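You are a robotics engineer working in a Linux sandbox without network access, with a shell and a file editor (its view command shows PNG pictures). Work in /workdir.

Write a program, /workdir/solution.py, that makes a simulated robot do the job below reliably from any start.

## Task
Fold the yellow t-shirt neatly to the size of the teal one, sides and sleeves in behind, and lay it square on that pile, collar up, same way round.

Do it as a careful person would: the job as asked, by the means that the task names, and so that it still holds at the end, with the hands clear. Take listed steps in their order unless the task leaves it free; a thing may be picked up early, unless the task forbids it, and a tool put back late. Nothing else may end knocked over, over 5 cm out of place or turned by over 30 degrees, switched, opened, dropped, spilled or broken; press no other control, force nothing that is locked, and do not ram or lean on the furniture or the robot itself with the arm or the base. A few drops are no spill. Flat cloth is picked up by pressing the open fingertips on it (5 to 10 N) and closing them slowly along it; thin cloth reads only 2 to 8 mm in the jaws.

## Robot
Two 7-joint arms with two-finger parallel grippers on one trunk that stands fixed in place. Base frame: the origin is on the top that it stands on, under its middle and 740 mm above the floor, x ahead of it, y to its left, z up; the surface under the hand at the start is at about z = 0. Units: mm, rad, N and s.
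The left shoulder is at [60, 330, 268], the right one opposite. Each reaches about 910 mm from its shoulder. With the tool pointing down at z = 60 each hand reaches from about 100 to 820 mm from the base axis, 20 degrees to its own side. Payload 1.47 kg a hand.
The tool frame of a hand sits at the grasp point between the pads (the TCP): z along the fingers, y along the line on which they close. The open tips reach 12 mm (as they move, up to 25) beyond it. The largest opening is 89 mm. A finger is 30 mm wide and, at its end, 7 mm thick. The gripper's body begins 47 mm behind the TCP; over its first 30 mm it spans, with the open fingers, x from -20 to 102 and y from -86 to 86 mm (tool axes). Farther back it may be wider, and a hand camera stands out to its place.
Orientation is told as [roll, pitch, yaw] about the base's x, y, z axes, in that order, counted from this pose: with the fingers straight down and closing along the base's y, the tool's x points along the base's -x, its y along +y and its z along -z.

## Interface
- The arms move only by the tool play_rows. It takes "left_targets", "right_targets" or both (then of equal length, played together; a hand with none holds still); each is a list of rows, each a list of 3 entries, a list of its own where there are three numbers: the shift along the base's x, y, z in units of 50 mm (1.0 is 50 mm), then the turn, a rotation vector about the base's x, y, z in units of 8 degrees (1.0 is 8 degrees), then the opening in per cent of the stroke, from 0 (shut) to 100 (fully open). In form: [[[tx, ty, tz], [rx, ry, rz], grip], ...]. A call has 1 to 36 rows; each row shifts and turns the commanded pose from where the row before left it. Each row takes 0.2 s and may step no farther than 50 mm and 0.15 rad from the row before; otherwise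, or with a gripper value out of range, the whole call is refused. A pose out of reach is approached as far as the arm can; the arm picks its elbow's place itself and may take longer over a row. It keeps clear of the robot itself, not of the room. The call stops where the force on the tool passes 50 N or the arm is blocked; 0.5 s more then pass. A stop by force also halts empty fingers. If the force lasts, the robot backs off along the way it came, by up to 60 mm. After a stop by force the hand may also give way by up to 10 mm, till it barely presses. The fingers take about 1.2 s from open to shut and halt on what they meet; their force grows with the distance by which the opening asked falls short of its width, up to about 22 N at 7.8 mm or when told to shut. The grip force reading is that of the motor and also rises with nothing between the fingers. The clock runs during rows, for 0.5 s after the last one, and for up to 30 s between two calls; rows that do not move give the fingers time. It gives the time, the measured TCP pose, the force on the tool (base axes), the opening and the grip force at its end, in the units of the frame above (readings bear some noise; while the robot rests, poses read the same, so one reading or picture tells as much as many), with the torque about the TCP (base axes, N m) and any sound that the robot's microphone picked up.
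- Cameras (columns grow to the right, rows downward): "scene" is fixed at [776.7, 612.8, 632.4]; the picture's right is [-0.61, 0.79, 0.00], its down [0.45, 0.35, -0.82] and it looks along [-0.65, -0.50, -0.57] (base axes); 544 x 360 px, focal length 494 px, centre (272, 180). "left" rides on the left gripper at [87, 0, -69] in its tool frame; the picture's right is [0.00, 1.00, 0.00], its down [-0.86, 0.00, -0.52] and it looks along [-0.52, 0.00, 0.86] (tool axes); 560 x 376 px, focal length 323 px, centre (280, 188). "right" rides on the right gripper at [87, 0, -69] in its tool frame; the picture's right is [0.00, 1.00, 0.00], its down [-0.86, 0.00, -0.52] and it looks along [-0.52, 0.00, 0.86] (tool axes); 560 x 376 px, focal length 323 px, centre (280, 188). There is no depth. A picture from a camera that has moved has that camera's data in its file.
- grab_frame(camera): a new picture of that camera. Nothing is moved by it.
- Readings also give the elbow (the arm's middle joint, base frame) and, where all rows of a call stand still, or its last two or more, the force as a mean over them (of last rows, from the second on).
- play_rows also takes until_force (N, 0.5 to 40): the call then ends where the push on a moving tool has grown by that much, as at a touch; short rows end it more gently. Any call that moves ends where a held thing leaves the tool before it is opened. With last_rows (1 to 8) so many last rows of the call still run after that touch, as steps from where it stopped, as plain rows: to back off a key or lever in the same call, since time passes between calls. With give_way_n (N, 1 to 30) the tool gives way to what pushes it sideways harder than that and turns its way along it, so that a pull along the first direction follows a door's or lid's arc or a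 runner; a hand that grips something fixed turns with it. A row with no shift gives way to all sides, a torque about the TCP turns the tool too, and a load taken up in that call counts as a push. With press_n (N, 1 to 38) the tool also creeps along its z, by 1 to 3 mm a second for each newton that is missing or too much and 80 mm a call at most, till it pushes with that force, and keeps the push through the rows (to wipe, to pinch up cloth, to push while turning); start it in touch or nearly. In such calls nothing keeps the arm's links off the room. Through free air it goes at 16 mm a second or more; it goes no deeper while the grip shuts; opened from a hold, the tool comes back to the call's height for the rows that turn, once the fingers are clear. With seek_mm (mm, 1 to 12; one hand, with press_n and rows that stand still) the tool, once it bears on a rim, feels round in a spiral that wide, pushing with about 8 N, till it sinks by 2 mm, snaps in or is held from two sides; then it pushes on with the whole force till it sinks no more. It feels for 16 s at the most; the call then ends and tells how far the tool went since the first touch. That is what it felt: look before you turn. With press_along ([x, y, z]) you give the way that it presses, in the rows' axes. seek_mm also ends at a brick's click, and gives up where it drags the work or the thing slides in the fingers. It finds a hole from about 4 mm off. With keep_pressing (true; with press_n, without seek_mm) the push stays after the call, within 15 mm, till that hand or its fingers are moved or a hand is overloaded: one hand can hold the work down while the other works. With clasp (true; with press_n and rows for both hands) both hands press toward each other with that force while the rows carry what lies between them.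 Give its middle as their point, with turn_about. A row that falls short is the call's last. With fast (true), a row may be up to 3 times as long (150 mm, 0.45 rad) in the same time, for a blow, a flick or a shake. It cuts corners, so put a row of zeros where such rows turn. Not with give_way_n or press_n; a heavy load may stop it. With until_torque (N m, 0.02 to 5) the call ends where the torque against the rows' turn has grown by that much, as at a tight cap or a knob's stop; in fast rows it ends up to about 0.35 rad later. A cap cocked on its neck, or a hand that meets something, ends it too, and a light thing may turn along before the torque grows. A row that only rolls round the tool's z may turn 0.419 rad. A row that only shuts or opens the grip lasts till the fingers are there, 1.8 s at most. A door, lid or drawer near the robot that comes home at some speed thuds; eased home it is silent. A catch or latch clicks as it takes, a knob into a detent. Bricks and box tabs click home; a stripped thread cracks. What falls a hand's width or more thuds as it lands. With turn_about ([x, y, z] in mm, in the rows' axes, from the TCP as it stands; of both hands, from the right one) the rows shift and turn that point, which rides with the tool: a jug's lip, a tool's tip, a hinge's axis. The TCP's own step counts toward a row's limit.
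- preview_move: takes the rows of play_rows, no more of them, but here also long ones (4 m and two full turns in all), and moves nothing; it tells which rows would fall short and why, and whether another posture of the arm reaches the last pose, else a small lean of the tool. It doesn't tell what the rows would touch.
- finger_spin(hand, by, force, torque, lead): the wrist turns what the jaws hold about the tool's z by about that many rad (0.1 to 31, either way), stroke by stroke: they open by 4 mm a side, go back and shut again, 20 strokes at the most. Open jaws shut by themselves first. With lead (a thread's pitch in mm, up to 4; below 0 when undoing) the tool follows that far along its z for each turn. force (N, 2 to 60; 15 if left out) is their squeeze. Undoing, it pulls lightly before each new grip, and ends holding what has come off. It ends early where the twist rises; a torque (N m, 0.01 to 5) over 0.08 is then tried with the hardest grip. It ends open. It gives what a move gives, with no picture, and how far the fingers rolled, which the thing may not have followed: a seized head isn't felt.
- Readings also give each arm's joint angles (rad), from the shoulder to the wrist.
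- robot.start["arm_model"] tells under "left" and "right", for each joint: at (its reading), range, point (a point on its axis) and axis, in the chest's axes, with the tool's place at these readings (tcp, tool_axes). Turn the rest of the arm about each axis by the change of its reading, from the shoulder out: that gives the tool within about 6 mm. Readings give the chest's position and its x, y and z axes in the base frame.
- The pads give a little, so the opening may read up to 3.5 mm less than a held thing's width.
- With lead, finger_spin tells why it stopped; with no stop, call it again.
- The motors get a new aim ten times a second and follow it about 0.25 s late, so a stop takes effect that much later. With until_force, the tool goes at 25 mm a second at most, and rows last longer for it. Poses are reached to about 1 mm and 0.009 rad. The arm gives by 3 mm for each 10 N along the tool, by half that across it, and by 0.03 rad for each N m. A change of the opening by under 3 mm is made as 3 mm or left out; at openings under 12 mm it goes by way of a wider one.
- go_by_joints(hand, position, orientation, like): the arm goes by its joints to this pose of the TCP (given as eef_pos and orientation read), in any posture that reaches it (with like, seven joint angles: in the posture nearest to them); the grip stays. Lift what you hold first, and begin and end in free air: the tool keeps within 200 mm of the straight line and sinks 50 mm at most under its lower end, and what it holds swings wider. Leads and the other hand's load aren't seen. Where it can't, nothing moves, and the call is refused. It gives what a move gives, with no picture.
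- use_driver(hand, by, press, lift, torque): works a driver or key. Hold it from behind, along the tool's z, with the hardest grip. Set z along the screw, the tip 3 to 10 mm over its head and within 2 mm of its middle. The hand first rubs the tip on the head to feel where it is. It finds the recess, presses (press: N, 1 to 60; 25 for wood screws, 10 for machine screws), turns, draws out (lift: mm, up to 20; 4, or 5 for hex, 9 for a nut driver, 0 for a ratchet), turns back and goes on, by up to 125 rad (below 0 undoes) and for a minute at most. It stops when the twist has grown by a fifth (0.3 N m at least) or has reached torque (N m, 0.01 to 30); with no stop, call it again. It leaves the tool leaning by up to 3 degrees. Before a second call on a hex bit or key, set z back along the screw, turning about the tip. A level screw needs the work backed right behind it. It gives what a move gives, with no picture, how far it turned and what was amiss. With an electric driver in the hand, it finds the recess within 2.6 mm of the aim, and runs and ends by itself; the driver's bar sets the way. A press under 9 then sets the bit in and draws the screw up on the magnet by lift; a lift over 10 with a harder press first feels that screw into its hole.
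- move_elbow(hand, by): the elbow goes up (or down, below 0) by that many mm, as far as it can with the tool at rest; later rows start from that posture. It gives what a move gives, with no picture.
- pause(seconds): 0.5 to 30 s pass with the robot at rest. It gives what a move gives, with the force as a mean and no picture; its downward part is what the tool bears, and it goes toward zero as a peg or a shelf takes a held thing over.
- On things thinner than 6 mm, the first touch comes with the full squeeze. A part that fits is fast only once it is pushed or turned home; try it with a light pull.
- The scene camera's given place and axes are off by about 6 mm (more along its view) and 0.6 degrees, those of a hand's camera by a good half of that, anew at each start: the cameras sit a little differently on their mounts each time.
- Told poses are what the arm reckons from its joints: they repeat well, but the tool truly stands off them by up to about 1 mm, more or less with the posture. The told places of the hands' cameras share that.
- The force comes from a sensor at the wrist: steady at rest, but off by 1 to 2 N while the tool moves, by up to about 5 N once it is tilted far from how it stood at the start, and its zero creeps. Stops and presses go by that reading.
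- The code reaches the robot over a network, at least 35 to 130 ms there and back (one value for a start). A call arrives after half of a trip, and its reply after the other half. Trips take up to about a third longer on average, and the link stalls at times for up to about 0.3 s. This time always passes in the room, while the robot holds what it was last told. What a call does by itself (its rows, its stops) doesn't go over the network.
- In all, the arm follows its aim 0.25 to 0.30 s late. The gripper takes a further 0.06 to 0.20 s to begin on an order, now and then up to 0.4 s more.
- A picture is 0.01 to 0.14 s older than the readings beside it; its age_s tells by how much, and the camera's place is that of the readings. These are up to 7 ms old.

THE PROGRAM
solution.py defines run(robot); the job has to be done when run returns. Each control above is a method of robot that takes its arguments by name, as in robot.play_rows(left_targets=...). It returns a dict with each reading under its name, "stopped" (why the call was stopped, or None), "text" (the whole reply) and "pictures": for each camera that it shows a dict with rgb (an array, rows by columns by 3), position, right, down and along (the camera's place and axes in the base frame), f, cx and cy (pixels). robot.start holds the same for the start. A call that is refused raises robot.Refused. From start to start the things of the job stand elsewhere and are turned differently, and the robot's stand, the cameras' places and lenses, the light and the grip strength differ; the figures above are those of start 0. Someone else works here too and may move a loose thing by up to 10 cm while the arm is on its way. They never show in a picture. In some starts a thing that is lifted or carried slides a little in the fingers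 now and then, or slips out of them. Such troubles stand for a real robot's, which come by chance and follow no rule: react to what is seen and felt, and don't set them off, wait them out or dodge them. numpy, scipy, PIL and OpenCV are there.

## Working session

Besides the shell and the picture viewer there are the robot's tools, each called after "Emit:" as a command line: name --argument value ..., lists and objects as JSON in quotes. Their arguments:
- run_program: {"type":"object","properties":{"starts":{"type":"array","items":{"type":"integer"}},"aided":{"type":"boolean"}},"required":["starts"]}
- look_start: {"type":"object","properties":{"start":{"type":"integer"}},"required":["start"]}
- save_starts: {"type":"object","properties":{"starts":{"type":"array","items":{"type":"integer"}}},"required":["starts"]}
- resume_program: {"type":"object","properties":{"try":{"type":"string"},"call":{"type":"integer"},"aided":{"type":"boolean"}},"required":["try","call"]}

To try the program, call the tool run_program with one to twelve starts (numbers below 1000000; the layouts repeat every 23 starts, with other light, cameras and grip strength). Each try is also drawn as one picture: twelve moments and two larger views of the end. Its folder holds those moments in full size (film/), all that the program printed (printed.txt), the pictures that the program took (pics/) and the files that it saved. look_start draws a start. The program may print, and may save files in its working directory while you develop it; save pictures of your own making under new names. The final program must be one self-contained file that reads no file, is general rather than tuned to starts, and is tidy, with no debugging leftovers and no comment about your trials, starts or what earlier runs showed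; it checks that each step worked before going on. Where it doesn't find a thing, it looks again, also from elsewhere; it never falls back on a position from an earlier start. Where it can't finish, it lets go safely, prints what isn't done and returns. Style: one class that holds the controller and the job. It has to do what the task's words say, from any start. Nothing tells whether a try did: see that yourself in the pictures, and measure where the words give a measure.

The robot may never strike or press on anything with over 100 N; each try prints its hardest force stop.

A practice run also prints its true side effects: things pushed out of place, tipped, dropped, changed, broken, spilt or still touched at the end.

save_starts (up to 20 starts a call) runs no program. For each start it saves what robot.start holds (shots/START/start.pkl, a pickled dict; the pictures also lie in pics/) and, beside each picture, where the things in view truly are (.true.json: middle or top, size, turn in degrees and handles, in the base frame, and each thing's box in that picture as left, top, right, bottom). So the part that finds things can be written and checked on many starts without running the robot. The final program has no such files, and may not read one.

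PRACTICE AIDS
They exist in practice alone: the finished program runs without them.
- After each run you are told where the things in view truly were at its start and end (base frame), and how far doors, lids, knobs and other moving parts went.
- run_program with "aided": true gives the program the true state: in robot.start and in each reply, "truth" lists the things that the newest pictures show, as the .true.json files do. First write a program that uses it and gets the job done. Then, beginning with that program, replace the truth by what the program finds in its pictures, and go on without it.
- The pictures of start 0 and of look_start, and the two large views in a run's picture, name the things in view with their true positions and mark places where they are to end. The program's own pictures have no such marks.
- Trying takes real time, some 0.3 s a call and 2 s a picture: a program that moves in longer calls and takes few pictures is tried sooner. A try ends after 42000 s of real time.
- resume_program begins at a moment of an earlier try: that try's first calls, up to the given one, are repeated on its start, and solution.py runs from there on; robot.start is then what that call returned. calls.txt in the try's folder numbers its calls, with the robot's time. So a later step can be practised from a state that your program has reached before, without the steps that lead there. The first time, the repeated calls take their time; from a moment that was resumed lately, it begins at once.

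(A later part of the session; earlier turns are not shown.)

```bash
cd /workdir && cat t011.py; for d in runs/011_start*; do echo == $d; grep -v '^  #' $d/log.txt | cut -c1-220 | head -24; done
```

```text
class Push(Dev):
    def truth(self, tag):
        hand = self.nearer_hand(self.pile.origin)
        self.find_pile(self.pile.origin)
        r = self.robot.grab_frame(camera=hand)
        for t in r.get("truth") or []:
            if "yellow" not in t["name"]:
                self.log("TRUTH", tag, {k: v for k, v in t.items() if k != "box"})

    def shove(self, direction, distance, lean=0.0, oblique=0.0, twist=0.0, height=5.0):
        k = max(range(4), key=lambda k: along(self.pile.turn * 1j ** k, np.exp(1j * np.radians(direction))))
        way = self.pile.turn * 1j ** k
        half = (self.size.imag if k % 2 else self.size.real) / 2
        shift = way * distance * np.exp(1j * np.radians(oblique))
        hand = self.nearer_hand(self.pile.origin + shift / 2 - way * half)
        for camera in (-1, 1):
            path = []
            for share, back in ((0, 28), (0, 0), (.25, 0), (.5, 0), (.75, 0), (1, 0), (1, 30)):
                w = way * np.exp(1j * np.radians(twist) * share)
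                at = self.pile.origin + shift * share - w * (half + 15 + back)
                tilt = np.radians(lean) * w
                need = self.stretch_lean(hand, at, height)
                if abs(need) > 0 and along(need, w) < 0:
                    tilt = -w * abs(need) / -along(unit(need), w)
                elif abs(need) > abs(tilt):
                    tilt = w * abs(need) / along(unit(need), w)
                if share == 0 and back:
                    at -= w * 45 * short(along(tilt, w))
                path.append(Pose(at, height - 12 + 15 * abs(tilt), nearest(np.angle(camera * w), path[-1].yaw if path else self.bearing(hand, at)), tilt, STROKE))
            if max(abs(p.yaw - self.bearing(hand, p.at)) for p in path) > 2.9:
                continue
            top = path[0]._replace(height=90.0)
            flight = self.approach({hand: top}, {hand: path})
            if not flight:
                continue
            self.log("SHOVE", hand, direction, distance, lean, oblique, twist, "camera", camera, "lean", np.degrees(abs(path[1].lean)), "goal", np.round(self.pile.origin + shift))
            self.move(flight)
            self.move({hand: path[:1]}, step=30.0)
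            self.move({hand: path[1:3]}, step=14.0)
            self.snap("push")
            self.move({hand: path[3:6]}, step=14.0)
            self.snap("push")
            self.move({hand: [path[6], path[6]._replace(height=100.0, lean=None)]}, step=30.0)
            self.pile = Frame(self.pile.origin + shift, self.pile.turn)
            self.truth("shove")
            return
        self.log("SHOVE impossible", direction)

    def drag(self, shift, twist, force):
        hand = self.nearer_hand(self.pile.origin)
        at = self.pile.origin
        yaw = self.bearing(hand, at)
        self.fly({hand: Pose(at, 100.0, yaw, None, STROKE)})
        self.move({hand: [Pose(height=36.0)]})
        for _ in range(3):
            self.play({hand: [[[0, 0, 0], [0, 0, 0], 100]] * 4}, press_n=force)
        self.log("DRAG", shift, twist, force)
        self.play({hand: [[[shift.real / 500, shift.imag / 500, 0], [0, 0, twist / 80], 100]] * 10}, press_n=force)
        self.snap("drag")
        self.move({hand: [Pose(height=100.0)]})
        self.truth("drag")

    def nip(self):
        hand = self.nearer_hand(self.pile.origin)
        at = self.pile.origin
        self.fly({hand: Pose(at, 100.0, self.bearing(hand, at), None, 60.0)})
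        self.move({hand: [Pose(height=42.0)]})
        self.play({hand: [[[0, 0, 0], [0, 0, 0], 67]] * 6}, press_n=7)
        self.play({hand: [[[0, 0, 0], [0, 0, 0], g] for g in (55, 44, 33, 22, 11, 0, 0, 0)]}, press_n=7)
        self.move({hand: [Pose(height=70.0)]})
        self.snap("nip")
        self.move({hand: [Pose(gap=STROKE)]}, dwell=3)
        self.truth("nip")

    def run(self):
        self.survey()
        self.truth("start")
        for name, *a in self.TODO:
            try:
                getattr(self, name)(*a)
            except Hitch as h:
                self.log("HITCH", h)
                self.let_go()


TODO = {18: [("shove", 100, 150), ("shove", -80, 100, 20), ("drag", 80j, 0, 8), ("drag", -60j, 30, 4)],
        13: [("shove", -150, 80), ("shove", 30, 80, 20), ("shove", 120, 150, 20), ("shove", -60, 150, 20)],
        4: [("shove", 180, 80), ("shove", 0, 80, 20), ("shove", -90, 150, 0, 0, 0), ("shove", 90, 150, 20)],
        14: [("shove", 70, 80, 0, 20), ("shove", 160, 200, 0, -20), ("shove", -20, 200, 20, 20)],
        11: [("shove", 180, 250, 0, 0, 30), ("shove", 30, 200, 20, 0, -30), ("nip",)],
        0: [("shove", 0, 220), ("shove", 180, 220, 20), ("drag", 100, 0, 15), ("drag", -50, -40, 8)],
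        7: [("shove", 17, 220, 20), ("shove", 107, 200, 20), ("shove", -73, 200), ("shove", -163, 200)],
        10: [("shove", -132, 70), ("shove", 138, 200, 20, -30), ("shove", -42, 150, 20, 0, 20)]}


def run(robot):
    file = open("log.txt", "w")
    log = lambda *a: print(*a, file=file, flush=True)
    job = Push(Spy(robot, log))
    job.log = log
    job.TODO = TODO[int(os.getcwd().split("start")[-1].split("_")[0])]
    try:
        job.run()
    except Exception as e:
        log(traceback.format_exc())
        print("EXC", repr(e)[:100])
== runs/011_start0
  pile (190+637j) yaw 85 size (186+227j) edges [(0, np.float64(590.0)), (90, np.float64(818.0)), (-90, np.float64(822.0))]
  pile (189+636j) yaw 84 size (187+227j) edges [(0, np.float64(590.0)), (90, np.float64(818.0)), (-90, np.float64(822.0))]
TRUTH start {'name': 'folded teal t-shirt', 'centre': [184.0, 638.0, 31.0], 'size': [189.0, 229.0, 21.0], 'yaw': 84.0, 'tilt': 0, 'foot_top_z': [21.0, 42.0]}
TRUTH start {'name': 'folded white t-shirt', 'centre': [187.0, 651.0, 10.0], 'size': [189.0, 229.0, 21.0], 'yaw': 82.0, 'tilt': 0, 'foot_top_z': [-2.0, 22.0]}
SHOVE left 0 220 0.0 0.0 0.0 camera -1 lean 0.0 goal (408+614j)
  pile (414+614j) yaw 83 size (187+227j) edges [(0, np.float64(590.0)), (90, np.float64(818.0)), (-90, np.float64(822.0))]
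TRUTH shove {'name': 'folded teal t-shirt', 'centre': [410.0, 618.0, 31.0], 'size': [189.0, 229.0, 21.0], 'yaw': 83.0, 'tilt': 0, 'foot_top_z': [21.0, 42.0]}
TRUTH shove {'name': 'folded white t-shirt', 'centre': [405.0, 635.0, 10.0], 'size': [189.0, 229.0, 21.0], 'yaw': 80.0, 'tilt': 0, 'foot_top_z': [-2.0, 22.0]}
SHOVE left 180 220 20 0.0 0.0 camera -1 lean 20.0 goal (196+641j)
  pile (212+641j) yaw 86 size (187+227j) edges [(0, np.float64(590.0)), (90, np.float64(818.0)), (-90, np.float64(822.0))]
TRUTH shove {'name': 'folded teal t-shirt', 'centre': [207.0, 642.0, 31.0], 'size': [189.0, 229.0, 21.0], 'yaw': 86.0, 'tilt': 0, 'foot_top_z': [21.0, 42.0]}
TRUTH shove {'name': 'folded white t-shirt', 'centre': [203.0, 653.0, 10.0], 'size': [189.0, 229.0, 21.0], 'yaw': 84.0, 'tilt': 0, 'foot_top_z': [-2.0, 22.0]}
DRAG 100 0 15
  pile (306+643j) yaw 86 size (186+228j) edges [(0, np.float64(590.0)), (90, np.float64(818.0)), (-90, np.float64(822.0))]
TRUTH drag {'name': 'folded teal t-shirt', 'centre': [303.0, 645.0, 31.0], 'size': [189.0, 229.0, 21.0], 'yaw': 86.0, 'tilt': 0, 'foot_top_z': [21.0, 42.0]}
TRUTH drag {'name': 'folded white t-shirt', 'centre': [299.0, 656.0, 10.0], 'size': [189.0, 229.0, 21.0], 'yaw': 84.0, 'tilt': 0, 'foot_top_z': [-2.0, 22.0]}
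DRAG -50 -40 8
  pile (263+642j) yaw 48 size (186+227j) edges [(0, np.float64(590.0)), (90, np.float64(818.0)), (-90, np.float64(822.0))]
TRUTH drag {'name': 'folded teal t-shirt', 'centre': [259.0, 646.0, 31.0], 'size': [189.0, 229.0, 21.0], 'yaw': 48.0, 'tilt': 0, 'foot_top_z': [21.0, 42.0]}
TRUTH drag {'name': 'folded white t-shirt', 'centre': [262.0, 651.0, 10.0], 'size': [189.0, 229.0, 21.0], 'yaw': 47.0, 'tilt': 0, 'foot_top_z': [-2.0, 22.0]}
== runs/011_start10
  pile (764+394j) yaw 49 size (191+231j) edges [(-45, np.float64(538.0)), (45, np.float64(978.0)), (135, np.float64(286.0))]
  pile (764+393j) yaw 49 size (190+232j) edges [(-45, np.float64(538.0)), (45, np.float64(978.0)), (135, np.float64(286.0))]
TRUTH start {'name': 'folded teal t-shirt', 'centre': [758.0, 391.0, 31.0], 'size': [189.0, 229.0, 21.0], 'yaw': 48.0, 'tilt': 0, 'foot_top_z': [21.0, 42.0]}
TRUTH start {'name': 'folded white t-shirt', 'centre': [763.0, 396.0, 10.0], 'size': [189.0, 229.0, 21.0], 'yaw': 45.0, 'tilt': 0, 'foot_top_z': [-2.0, 22.0]}
SHOVE left -132 70 0.0 0.0 0.0 camera -1 lean 30.457070558396804 goal (718+341j)
  pile (718+328j) yaw 53 size (193+232j) edges [(-45, np.float64(538.0)), (45, np.float64(978.0)), (135, np.float64(286.0))]
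TRUTH shove {'name': 'folded teal t-shirt', 'centre': [713.0, 327.0, 31.0], 'size': [189.0, 229.0, 21.0], 'yaw': 53.0, 'tilt': 0, 'foot_top_z': [21.0, 42.0]}
TRUTH shove {'name': 'folded white t-shirt', 'centre': [716.0, 336.0, 10.0], 'size': [189.0, 229.0, 21.0], 'yaw': 50.0, 'tilt': 0, 'foot_top_z': [-2.0, 22.0]}
SHOVE left 138 200 20 -30 0.0 camera -1 lean 20.94544383365214 goal (639+512j)
  pile (608+484j) yaw 72 size (189+231j) edges [(-45, np.float64(538.0)), (45, np.float64(978.0)), (135, np.float64(286.0))]
TRUTH shove {'name': 'folded teal t-shirt', 'centre': [603.0, 480.0, 31.0], 'size': [189.0, 229.0, 21.0], 'yaw': 71.0, 'tilt': 0, 'foot_top_z': [21.0, 42.0]}
TRUTH shove {'name': 'folded white t-shirt', 'centre': [614.0, 492.0, 10.0], 'size': [189.0, 229.0, 21.0], 'yaw': 69.0, 'tilt': 0, 'foot_top_z': [-2.0, 22.0]}
SHOVE left -42 150 20 0 20 camera 1 lean 20.0 goal (751+437j)
  pile (748+442j) yaw 91 size (191+232j) edges [(-45, np.float64(538.0)), (45, np.float64(978.0)), (135, np.float64(286.0))]
TRUTH shove {'name': 'folded teal t-shirt', 'centre': [741.0, 439.0, 31.0], 'size': [189.0, 229.0, 21.0], 'yaw': 92.0, 'tilt': 0, 'foot_top_z': [21.0, 42.0]}
TRUTH shove {'name': 'folded white t-shirt', 'centre': [740.0, 450.0, 10.0], 'size': [189.0, 229.0, 21.0], 'yaw': 87.0, 'tilt': 0, 'foot_top_z': [-2.0, 22.0]}
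== runs/011_start11
  pile (397+780j) yaw 86 size (185+223j) edges [(0, np.float64(590.0)), (90, np.float64(974.0)), (-90, np.float64(670.0))]
  pile (396+780j) yaw 86 size (184+223j) edges [(0, np.float64(590.0)), (90, np.float64(974.0)), (-90, np.float64(670.0))]
TRUTH start {'name': 'folded teal t-shirt', 'centre': [393.0, 777.0, 31.0], 'size': [189.0, 229.0, 21.0], 'yaw': 86.0, 'tilt': 0, 'foot_top_z': [21.0, 42.0]}
TRUTH start {'name': 'folded white t-shirt', 'centre': [395.0, 790.0, 10.0], 'size': [189.0, 229.0, 21.0], 'yaw': 83.0, 'tilt': 0, 'foot_top_z': [-2.0, 22.0]}
SHOVE left 180 250 0 0 30 camera -1 lean 0.0 goal (146+797j)
  pile (148+787j) yaw 121 size (184+224j) edges [(0, np.float64(590.0)), (90, np.float64(974.0)), (-90, np.float64(670.0))]
TRUTH shove {'name': 'folded teal t-shirt', 'centre': [149.0, 781.0, 31.0], 'size': [189.0, 229.0, 21.0], 'yaw': 120.0, 'tilt': 0, 'foot_top_z': [21.0, 42.0]}
TRUTH shove {'name': 'folded white t-shirt', 'centre': [144.0, 792.0, 10.0], 'size': [189.0, 229.0, 21.0], 'yaw': 117.0, 'tilt': 0, 'foot_top_z': [-2.0, 22.0]}
SHOVE left 30 200 20 0 -30 camera -1 lean 20.0 goal (320+890j)
  pile (319+876j) yaw 93 size (183+222j) edges [(0, np.float64(590.0)), (90, np.float64(974.0)), (-90, np.float64(670.0))]
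TRUTH shove {'name': 'folded teal t-shirt', 'centre': [316.0, 872.0, 31.0], 'size': [189.0, 229.0, 21.0], 'yaw': 93.0, 'tilt': 0, 'foot_top_z': [21.0, 42.0]}
TRUTH shove {'name': 'folded white t-shirt', 'centre': [309.0, 881.0, 10.0], 'size': [189.0, 229.0, 21.0], 'yaw': 92.0, 'tilt': 0, 'foot_top_z': [-2.0, 22.0]}
HITCH stopped in row 1 (left hand): the held thing left the tool; the commanded pose is now the measured one
== runs/011_start13
  pile (776+327j) yaw 27 size (185+227j) edges [(-45, np.float64(538.0)), (45, np.float64(966.0)), (135, np.float64(274.0))]
  pile (778+327j) yaw 27 size (185+227j) edges [(-45, np.float64(538.0)), (45, np.float64(966.0)), (135, np.float64(274.0))]
TRUTH start {'name': 'folded teal t-shirt', 'centre': [777.0, 331.0, 31.0], 'size': [189.0, 229.0, 21.0], 'yaw': 26.0, 'tilt': 0, 'foot_top_z': [21.0, 42.0]}
TRUTH start {'name': 'folded white t-shirt', 'centre': [784.0, 332.0, 10.0], 'size': [189.0, 229.0, 21.0], 'yaw': 24.0, 'tilt': 0, 'foot_top_z': [-2.0, 22.0]}
SHOVE left -150 80 0.0 0.0 0.0 camera -1 lean 33.94788832926777 goal (706+290j)
  pile (695+273j) yaw 32 size (186+227j) edges [(-45, np.float64(538.0)), (45, np.float64(966.0)), (135, np.float64(274.0))]
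TRUTH shove {'name': 'folded teal t-shirt', 'centre': [694.0, 278.0, 31.0], 'size': [189.0, 229.0, 21.0], 'yaw': 32.0, 'tilt': 0, 'foot_top_z': [21.0, 42.0]}
TRUTH shove {'name': 'folded white t-shirt', 'centre': [708.0, 287.0, 10.0], 'size': [189.0, 229.0, 21.0], 'yaw': 29.0, 'tilt': 0, 'foot_top_z': [-2.0, 22.0]}
SHOVE left 30 80 20 0.0 0.0 camera -1 lean 20.0 goal (762+316j)
  pile (753+306j) yaw 32 size (185+227j) edges [(-45, np.float64(538.0)), (45, np.float64(966.0)), (135, np.float64(274.0))]
TRUTH shove {'name': 'folded teal t-shirt', 'centre': [753.0, 311.0, 31.0], 'size': [189.0, 229.0, 21.0], 'yaw': 31.0, 'tilt': 0, 'foot_top_z': [21.0, 42.0]}
TRUTH shove {'name': 'folded white t-shirt', 'centre': [756.0, 317.0, 10.0], 'size': [189.0, 229.0, 21.0], 'yaw': 31.0, 'tilt': 0, 'foot_top_z': [-2.0, 22.0]}
SHOVE impossible 120
SHOVE left -60 150 20 0.0 0.0 camera -1 lean 20.0 goal (833+179j)
  pile (830+187j) yaw 36 size (184+222j) edges [(-45, np.float64(538.0)), (45, np.float64(966.0)), (135, np.float64(274.0))]
TRUTH shove {'name': 'folded teal t-shirt', 'centre': [832.0, 186.0, 31.0], 'size': [189.0, 229.0, 21.0], 'yaw': 34.0, 'tilt': 0, 'foot_top_z': [21.0, 42.0]}
TRUTH shove {'name': 'folded white t-shirt', 'centre': [837.0, 197.0, 10.0], 'size': [189.0, 229.0, 21.0], 'yaw': 34.0, 'tilt': 0, 'foot_top_z': [-2.0, 22.0]}
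== runs/011_start14
  pile (444+635j) yaw 73 size (185+223j) edges [(1, np.float64(690.0)), (91, np.float64(862.0)), (-89, np.float64(786.0))]
  pile (443+635j) yaw 73 size (185+222j) edges [(1, np.float64(690.0)), (91, np.float64(862.0)), (-89, np.float64(786.0))]
TRUTH start {'name': 'folded teal t-shirt', 'centre': [443.0, 637.0, 31.0], 'size': [189.0, 229.0, 21.0], 'yaw': 72.0, 'tilt': 0, 'foot_top_z': [21.0, 42.0]}
TRUTH start {'name': 'folded white t-shirt', 'centre': [448.0, 643.0, 10.0], 'size': [189.0, 229.0, 21.0], 'yaw': 69.0, 'tilt': 0, 'foot_top_z': [-2.0, 22.0]}
SHOVE left 70 80 0 20 0.0 camera -1 lean 0.0 goal (438+715j)
HITCH stopped in row 6 (left hand): the held thing left the tool; the commanded pose is now the measured one
SHOVE left 160 200 0 -20 0.0 camera -1 lean 0.0 goal (283+755j)
  pile (288+801j) yaw 82 size (180+224j) edges [(1, np.float64(690.0)), (91, np.float64(862.0)), (-89, np.float64(786.0))]
TRUTH shove {'name': 'folded teal t-shirt', 'centre': [288.0, 802.0, 31.0], 'size': [189.0, 229.0, 21.0], 'yaw': 80.0, 'tilt': 0, 'foot_top_z': [21.0, 42.0]}
TRUTH shove {'name': 'folded white t-shirt', 'centre': [291.0, 815.0, 10.0], 'size': [189.0, 229.0, 21.0], 'yaw': 78.0, 'tilt': 0, 'foot_top_z': [-2.0, 22.0]}
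SHOVE left -20 200 20 20 0.0 camera -1 lean 20.000000000000004 goal (484+843j)
  pile (484+843j) yaw 82 size (180+224j) edges [(1, np.float64(690.0)), (91, np.float64(862.0)), (-89, np.float64(786.0))]
TRUTH shove {'name': 'folded teal t-shirt', 'centre': [480.0, 853.0, 31.0], 'size': [189.0, 229.0, 21.0], 'yaw': 84.0, 'tilt': 0, 'foot_top_z': [21.0, 42.0]}
== runs/011_start18
  pile (513+232j) yaw 104 size (187+227j) edges [(0, np.float64(742.0)), (90, np.float64(474.0))]
  pile (512+231j) yaw 104 size (187+227j) edges [(0, np.float64(742.0)), (90, np.float64(474.0))]
TRUTH start {'name': 'folded teal t-shirt', 'centre': [511.0, 227.0, 31.0], 'size': [189.0, 229.0, 21.0], 'yaw': 103.0, 'tilt': 0, 'foot_top_z': [21.0, 42.0]}
TRUTH start {'name': 'folded white t-shirt', 'centre': [509.0, 229.0, 10.0], 'size': [189.0, 229.0, 21.0], 'yaw': 100.0, 'tilt': 0, 'foot_top_z': [-2.0, 22.0]}
SHOVE left 100 150 0.0 0.0 0.0 camera -1 lean 0.0 goal (476+377j)
  pile (476+379j) yaw 104 size (186+228j) edges [(0, np.float64(742.0)), (90, np.float64(474.0))]
TRUTH shove {'name': 'folded teal t-shirt', 'centre': [476.0, 374.0, 31.0], 'size': [189.0, 229.0, 21.0], 'yaw': 101.0, 'tilt': 0, 'foot_top_z': [21.0, 42.0]}
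TRUTH shove {'name': 'folded white t-shirt', 'centre': [474.0, 370.0, 10.0], 'size': [189.0, 229.0, 21.0], 'yaw': 101.0, 'tilt': 0, 'foot_top_z': [-2.0, 22.0]}
SHOVE left -80 100 20 0.0 0.0 camera -1 lean 20.0 goal (500+282j)
  pile (503+298j) yaw 108 size (186+227j) edges [(0, np.float64(742.0)), (90, np.float64(474.0))]
TRUTH shove {'name': 'folded teal t-shirt', 'centre': [503.0, 293.0, 31.0], 'size': [189.0, 229.0, 21.0], 'yaw': 106.0, 'tilt': 0, 'foot_top_z': [21.0, 42.0]}
TRUTH shove {'name': 'folded white t-shirt', 'centre': [501.0, 289.0, 10.0], 'size': [189.0, 229.0, 21.0], 'yaw': 106.0, 'tilt': 0, 'foot_top_z': [-2.0, 22.0]}
DRAG 80j 0 8
  pile (503+376j) yaw 108 size (185+229j) edges [(0, np.float64(742.0)), (90, np.float64(474.0))]
TRUTH drag {'name': 'folded teal t-shirt', 'centre': [505.0, 370.0, 31.0], 'size': [189.0, 229.0, 21.0], 'yaw': 105.0, 'tilt': 0, 'foot_top_z': [21.0, 42.0]}
TRUTH drag {'name': 'folded white t-shirt', 'centre': [503.0, 367.0, 10.0], 'size': [189.0, 229.0, 21.0], 'yaw': 106.0, 'tilt': 0, 'foot_top_z': [-2.0, 22.0]}
DRAG (-0-60j) 30 4
  pile (506+324j) yaw 132 size (188+226j) edges [(0, np.float64(742.0)), (90, np.float64(474.0))]
TRUTH drag {'name': 'folded teal t-shirt', 'centre': [505.0, 319.0, 31.0], 'size': [189.0, 229.0, 21.0], 'yaw': 131.0, 'tilt': 0, 'foot_top_z': [21.0, 42.0]}
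TRUTH drag {'name': 'folded white t-shirt', 'centre': [507.0, 322.0, 10.0], 'size': [189.0, 229.0, 21.0], 'yaw': 131.0, 'tilt': 0, 'foot_top_z': [-2.0, 22.0]}
== runs/011_start4
  pile (739-198j) yaw 1 size (183+223j) edges [(-90, np.float64(390.0)), (0, np.float64(914.0)), (90, np.float64(430.0))]
  pile (740-196j) yaw 1 size (184+222j) edges [(-90, np.float64(390.0)), (0, np.float64(914.0)), (90, np.float64(430.0))]
TRUTH start {'name': 'folded teal t-shirt', 'centre': [743.0, -192.0, 31.0], 'size': [189.0, 229.0, 21.0], 'yaw': 1.0, 'tilt': 0, 'foot_top_z': [21.0, 42.0]}
TRUTH start {'name': 'folded white t-shirt', 'centre': [752.0, -193.0, 10.0], 'size': [189.0, 229.0, 21.0], 'yaw': -2.0, 'tilt': 0, 'foot_top_z': [-2.0, 22.0]}
SHOVE right 180 80 0.0 0.0 0.0 camera -1 lean 26.29251308389861 goal (660-198j)
  pile (644-206j) yaw 7 size (188+225j) edges [(-90, np.float64(390.0)), (0, np.float64(914.0)), (90, np.float64(430.0))]
TRUTH shove {'name': 'folded teal t-shirt', 'centre': [648.0, -203.0, 31.0], 'size': [189.0, 229.0, 21.0], 'yaw': 6.0, 'tilt': 0, 'foot_top_z': [21.0, 42.0]}
TRUTH shove {'name': 'folded white t-shirt', 'centre': [656.0, -199.0, 10.0], 'size': [189.0, 229.0, 21.0], 'yaw': 3.0, 'tilt': 0, 'foot_top_z': [-2.0, 22.0]}
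SHOVE right 0 80 20 0.0 0.0 camera 1 lean 20.0 goal (724-196j)
  pile (719-213j) yaw -6 size (187+223j) edges [(-90, np.float64(390.0)), (0, np.float64(914.0)), (90, np.float64(430.0))]
TRUTH shove {'name': 'folded teal t-shirt', 'centre': [723.0, -209.0, 31.0], 'size': [189.0, 229.0, 21.0], 'yaw': -6.0, 'tilt': 0, 'foot_top_z': [21.0, 42.0]}
TRUTH shove {'name': 'folded white t-shirt', 'centre': [736.0, -209.0, 10.0], 'size': [189.0, 229.0, 21.0], 'yaw': -9.0, 'tilt': 0, 'foot_top_z': [-2.0, 22.0]}
SHOVE right -90 150 0 0 0 camera -1 lean 11.50326432886215 goal (703-362j)
  pile (703-362j) yaw -6 size (187+223j) edges [(-90, np.float64(390.0)), (0, np.float64(914.0)), (90, np.float64(430.0))]
TRUTH shove {'name': 'folded teal t-shirt', 'centre': [712.0, -369.0, 31.0], 'size': [189.0, 229.0, 21.0], 'yaw': -7.0, 'tilt': 0, 'foot_top_z': [21.0, 42.0]}
TRUTH shove {'name': 'folded white t-shirt', 'centre': [725.0, -349.0, -18.0], 'size': [189.0, 229.0, 21.0], 'yaw': -10.0, 'tilt': 0, 'foot_top_z': [-64.0, 27.0]}
SHOVE right 90 150 20 0.0 0.0 camera -1 lean 20.0 goal (719-213j)
HITCH stopped in row 4 (right hand): the held thing left the tool; the commanded pose is now the measured one
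== runs/011_start7
  pile (397+232j) yaw 18 size (183+224j) edges [(-45, np.float64(438.0)), (45, np.float64(670.0))]
  pile (395+232j) yaw 17 size (184+225j) edges [(-45, np.float64(438.0)), (45, np.float64(670.0))]
TRUTH start {'name': 'folded teal t-shirt', 'centre': [394.0, 234.0, 31.0], 'size': [189.0, 229.0, 21.0], 'yaw': 17.0, 'tilt': 0, 'foot_top_z': [21.0, 42.0]}
TRUTH start {'name': 'folded white t-shirt', 'centre': [400.0, 230.0, 10.0], 'size': [189.0, 229.0, 21.0], 'yaw': 15.0, 'tilt': 0, 'foot_top_z': [-2.0, 22.0]}
SHOVE left 17 220 20 0.0 0.0 camera -1 lean 20.0 goal (605+297j)
  pile (596+292j) yaw 16 size (179+226j) edges [(-45, np.float64(438.0)), (45, np.float64(670.0))]
TRUTH shove {'name': 'folded teal t-shirt', 'centre': [596.0, 293.0, 31.0], 'size': [189.0, 229.0, 21.0], 'yaw': 15.0, 'tilt': 0, 'foot_top_z': [21.0, 42.0]}
TRUTH shove {'name': 'folded white t-shirt', 'centre': [596.0, 289.0, -17.0], 'size': [189.0, 229.0, 21.0], 'yaw': 14.0, 'tilt': 0, 'foot_top_z': [-70.0, 36.0]}
SHOVE left 107 200 20 0.0 0.0 camera -1 lean 20.0 goal (541+484j)
  pile (541+484j) yaw 16 size (179+226j) edges [(-45, np.float64(438.0)), (45, np.float64(670.0))]
SHOVE left -73 200 0.0 0.0 0.0 camera -1 lean 0.0 goal (596+292j)
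  pile (596+292j) yaw 16 size (179+226j) edges [(-45, np.float64(438.0)), (45, np.float64(670.0))]
SHOVE left -163 200 0.0 0.0 0.0 camera -1 lean 0.0 goal (404+236j)
  pile (404+236j) yaw 16 size (179+226j) edges [(-45, np.float64(438.0)), (45, np.float64(670.0))]
```

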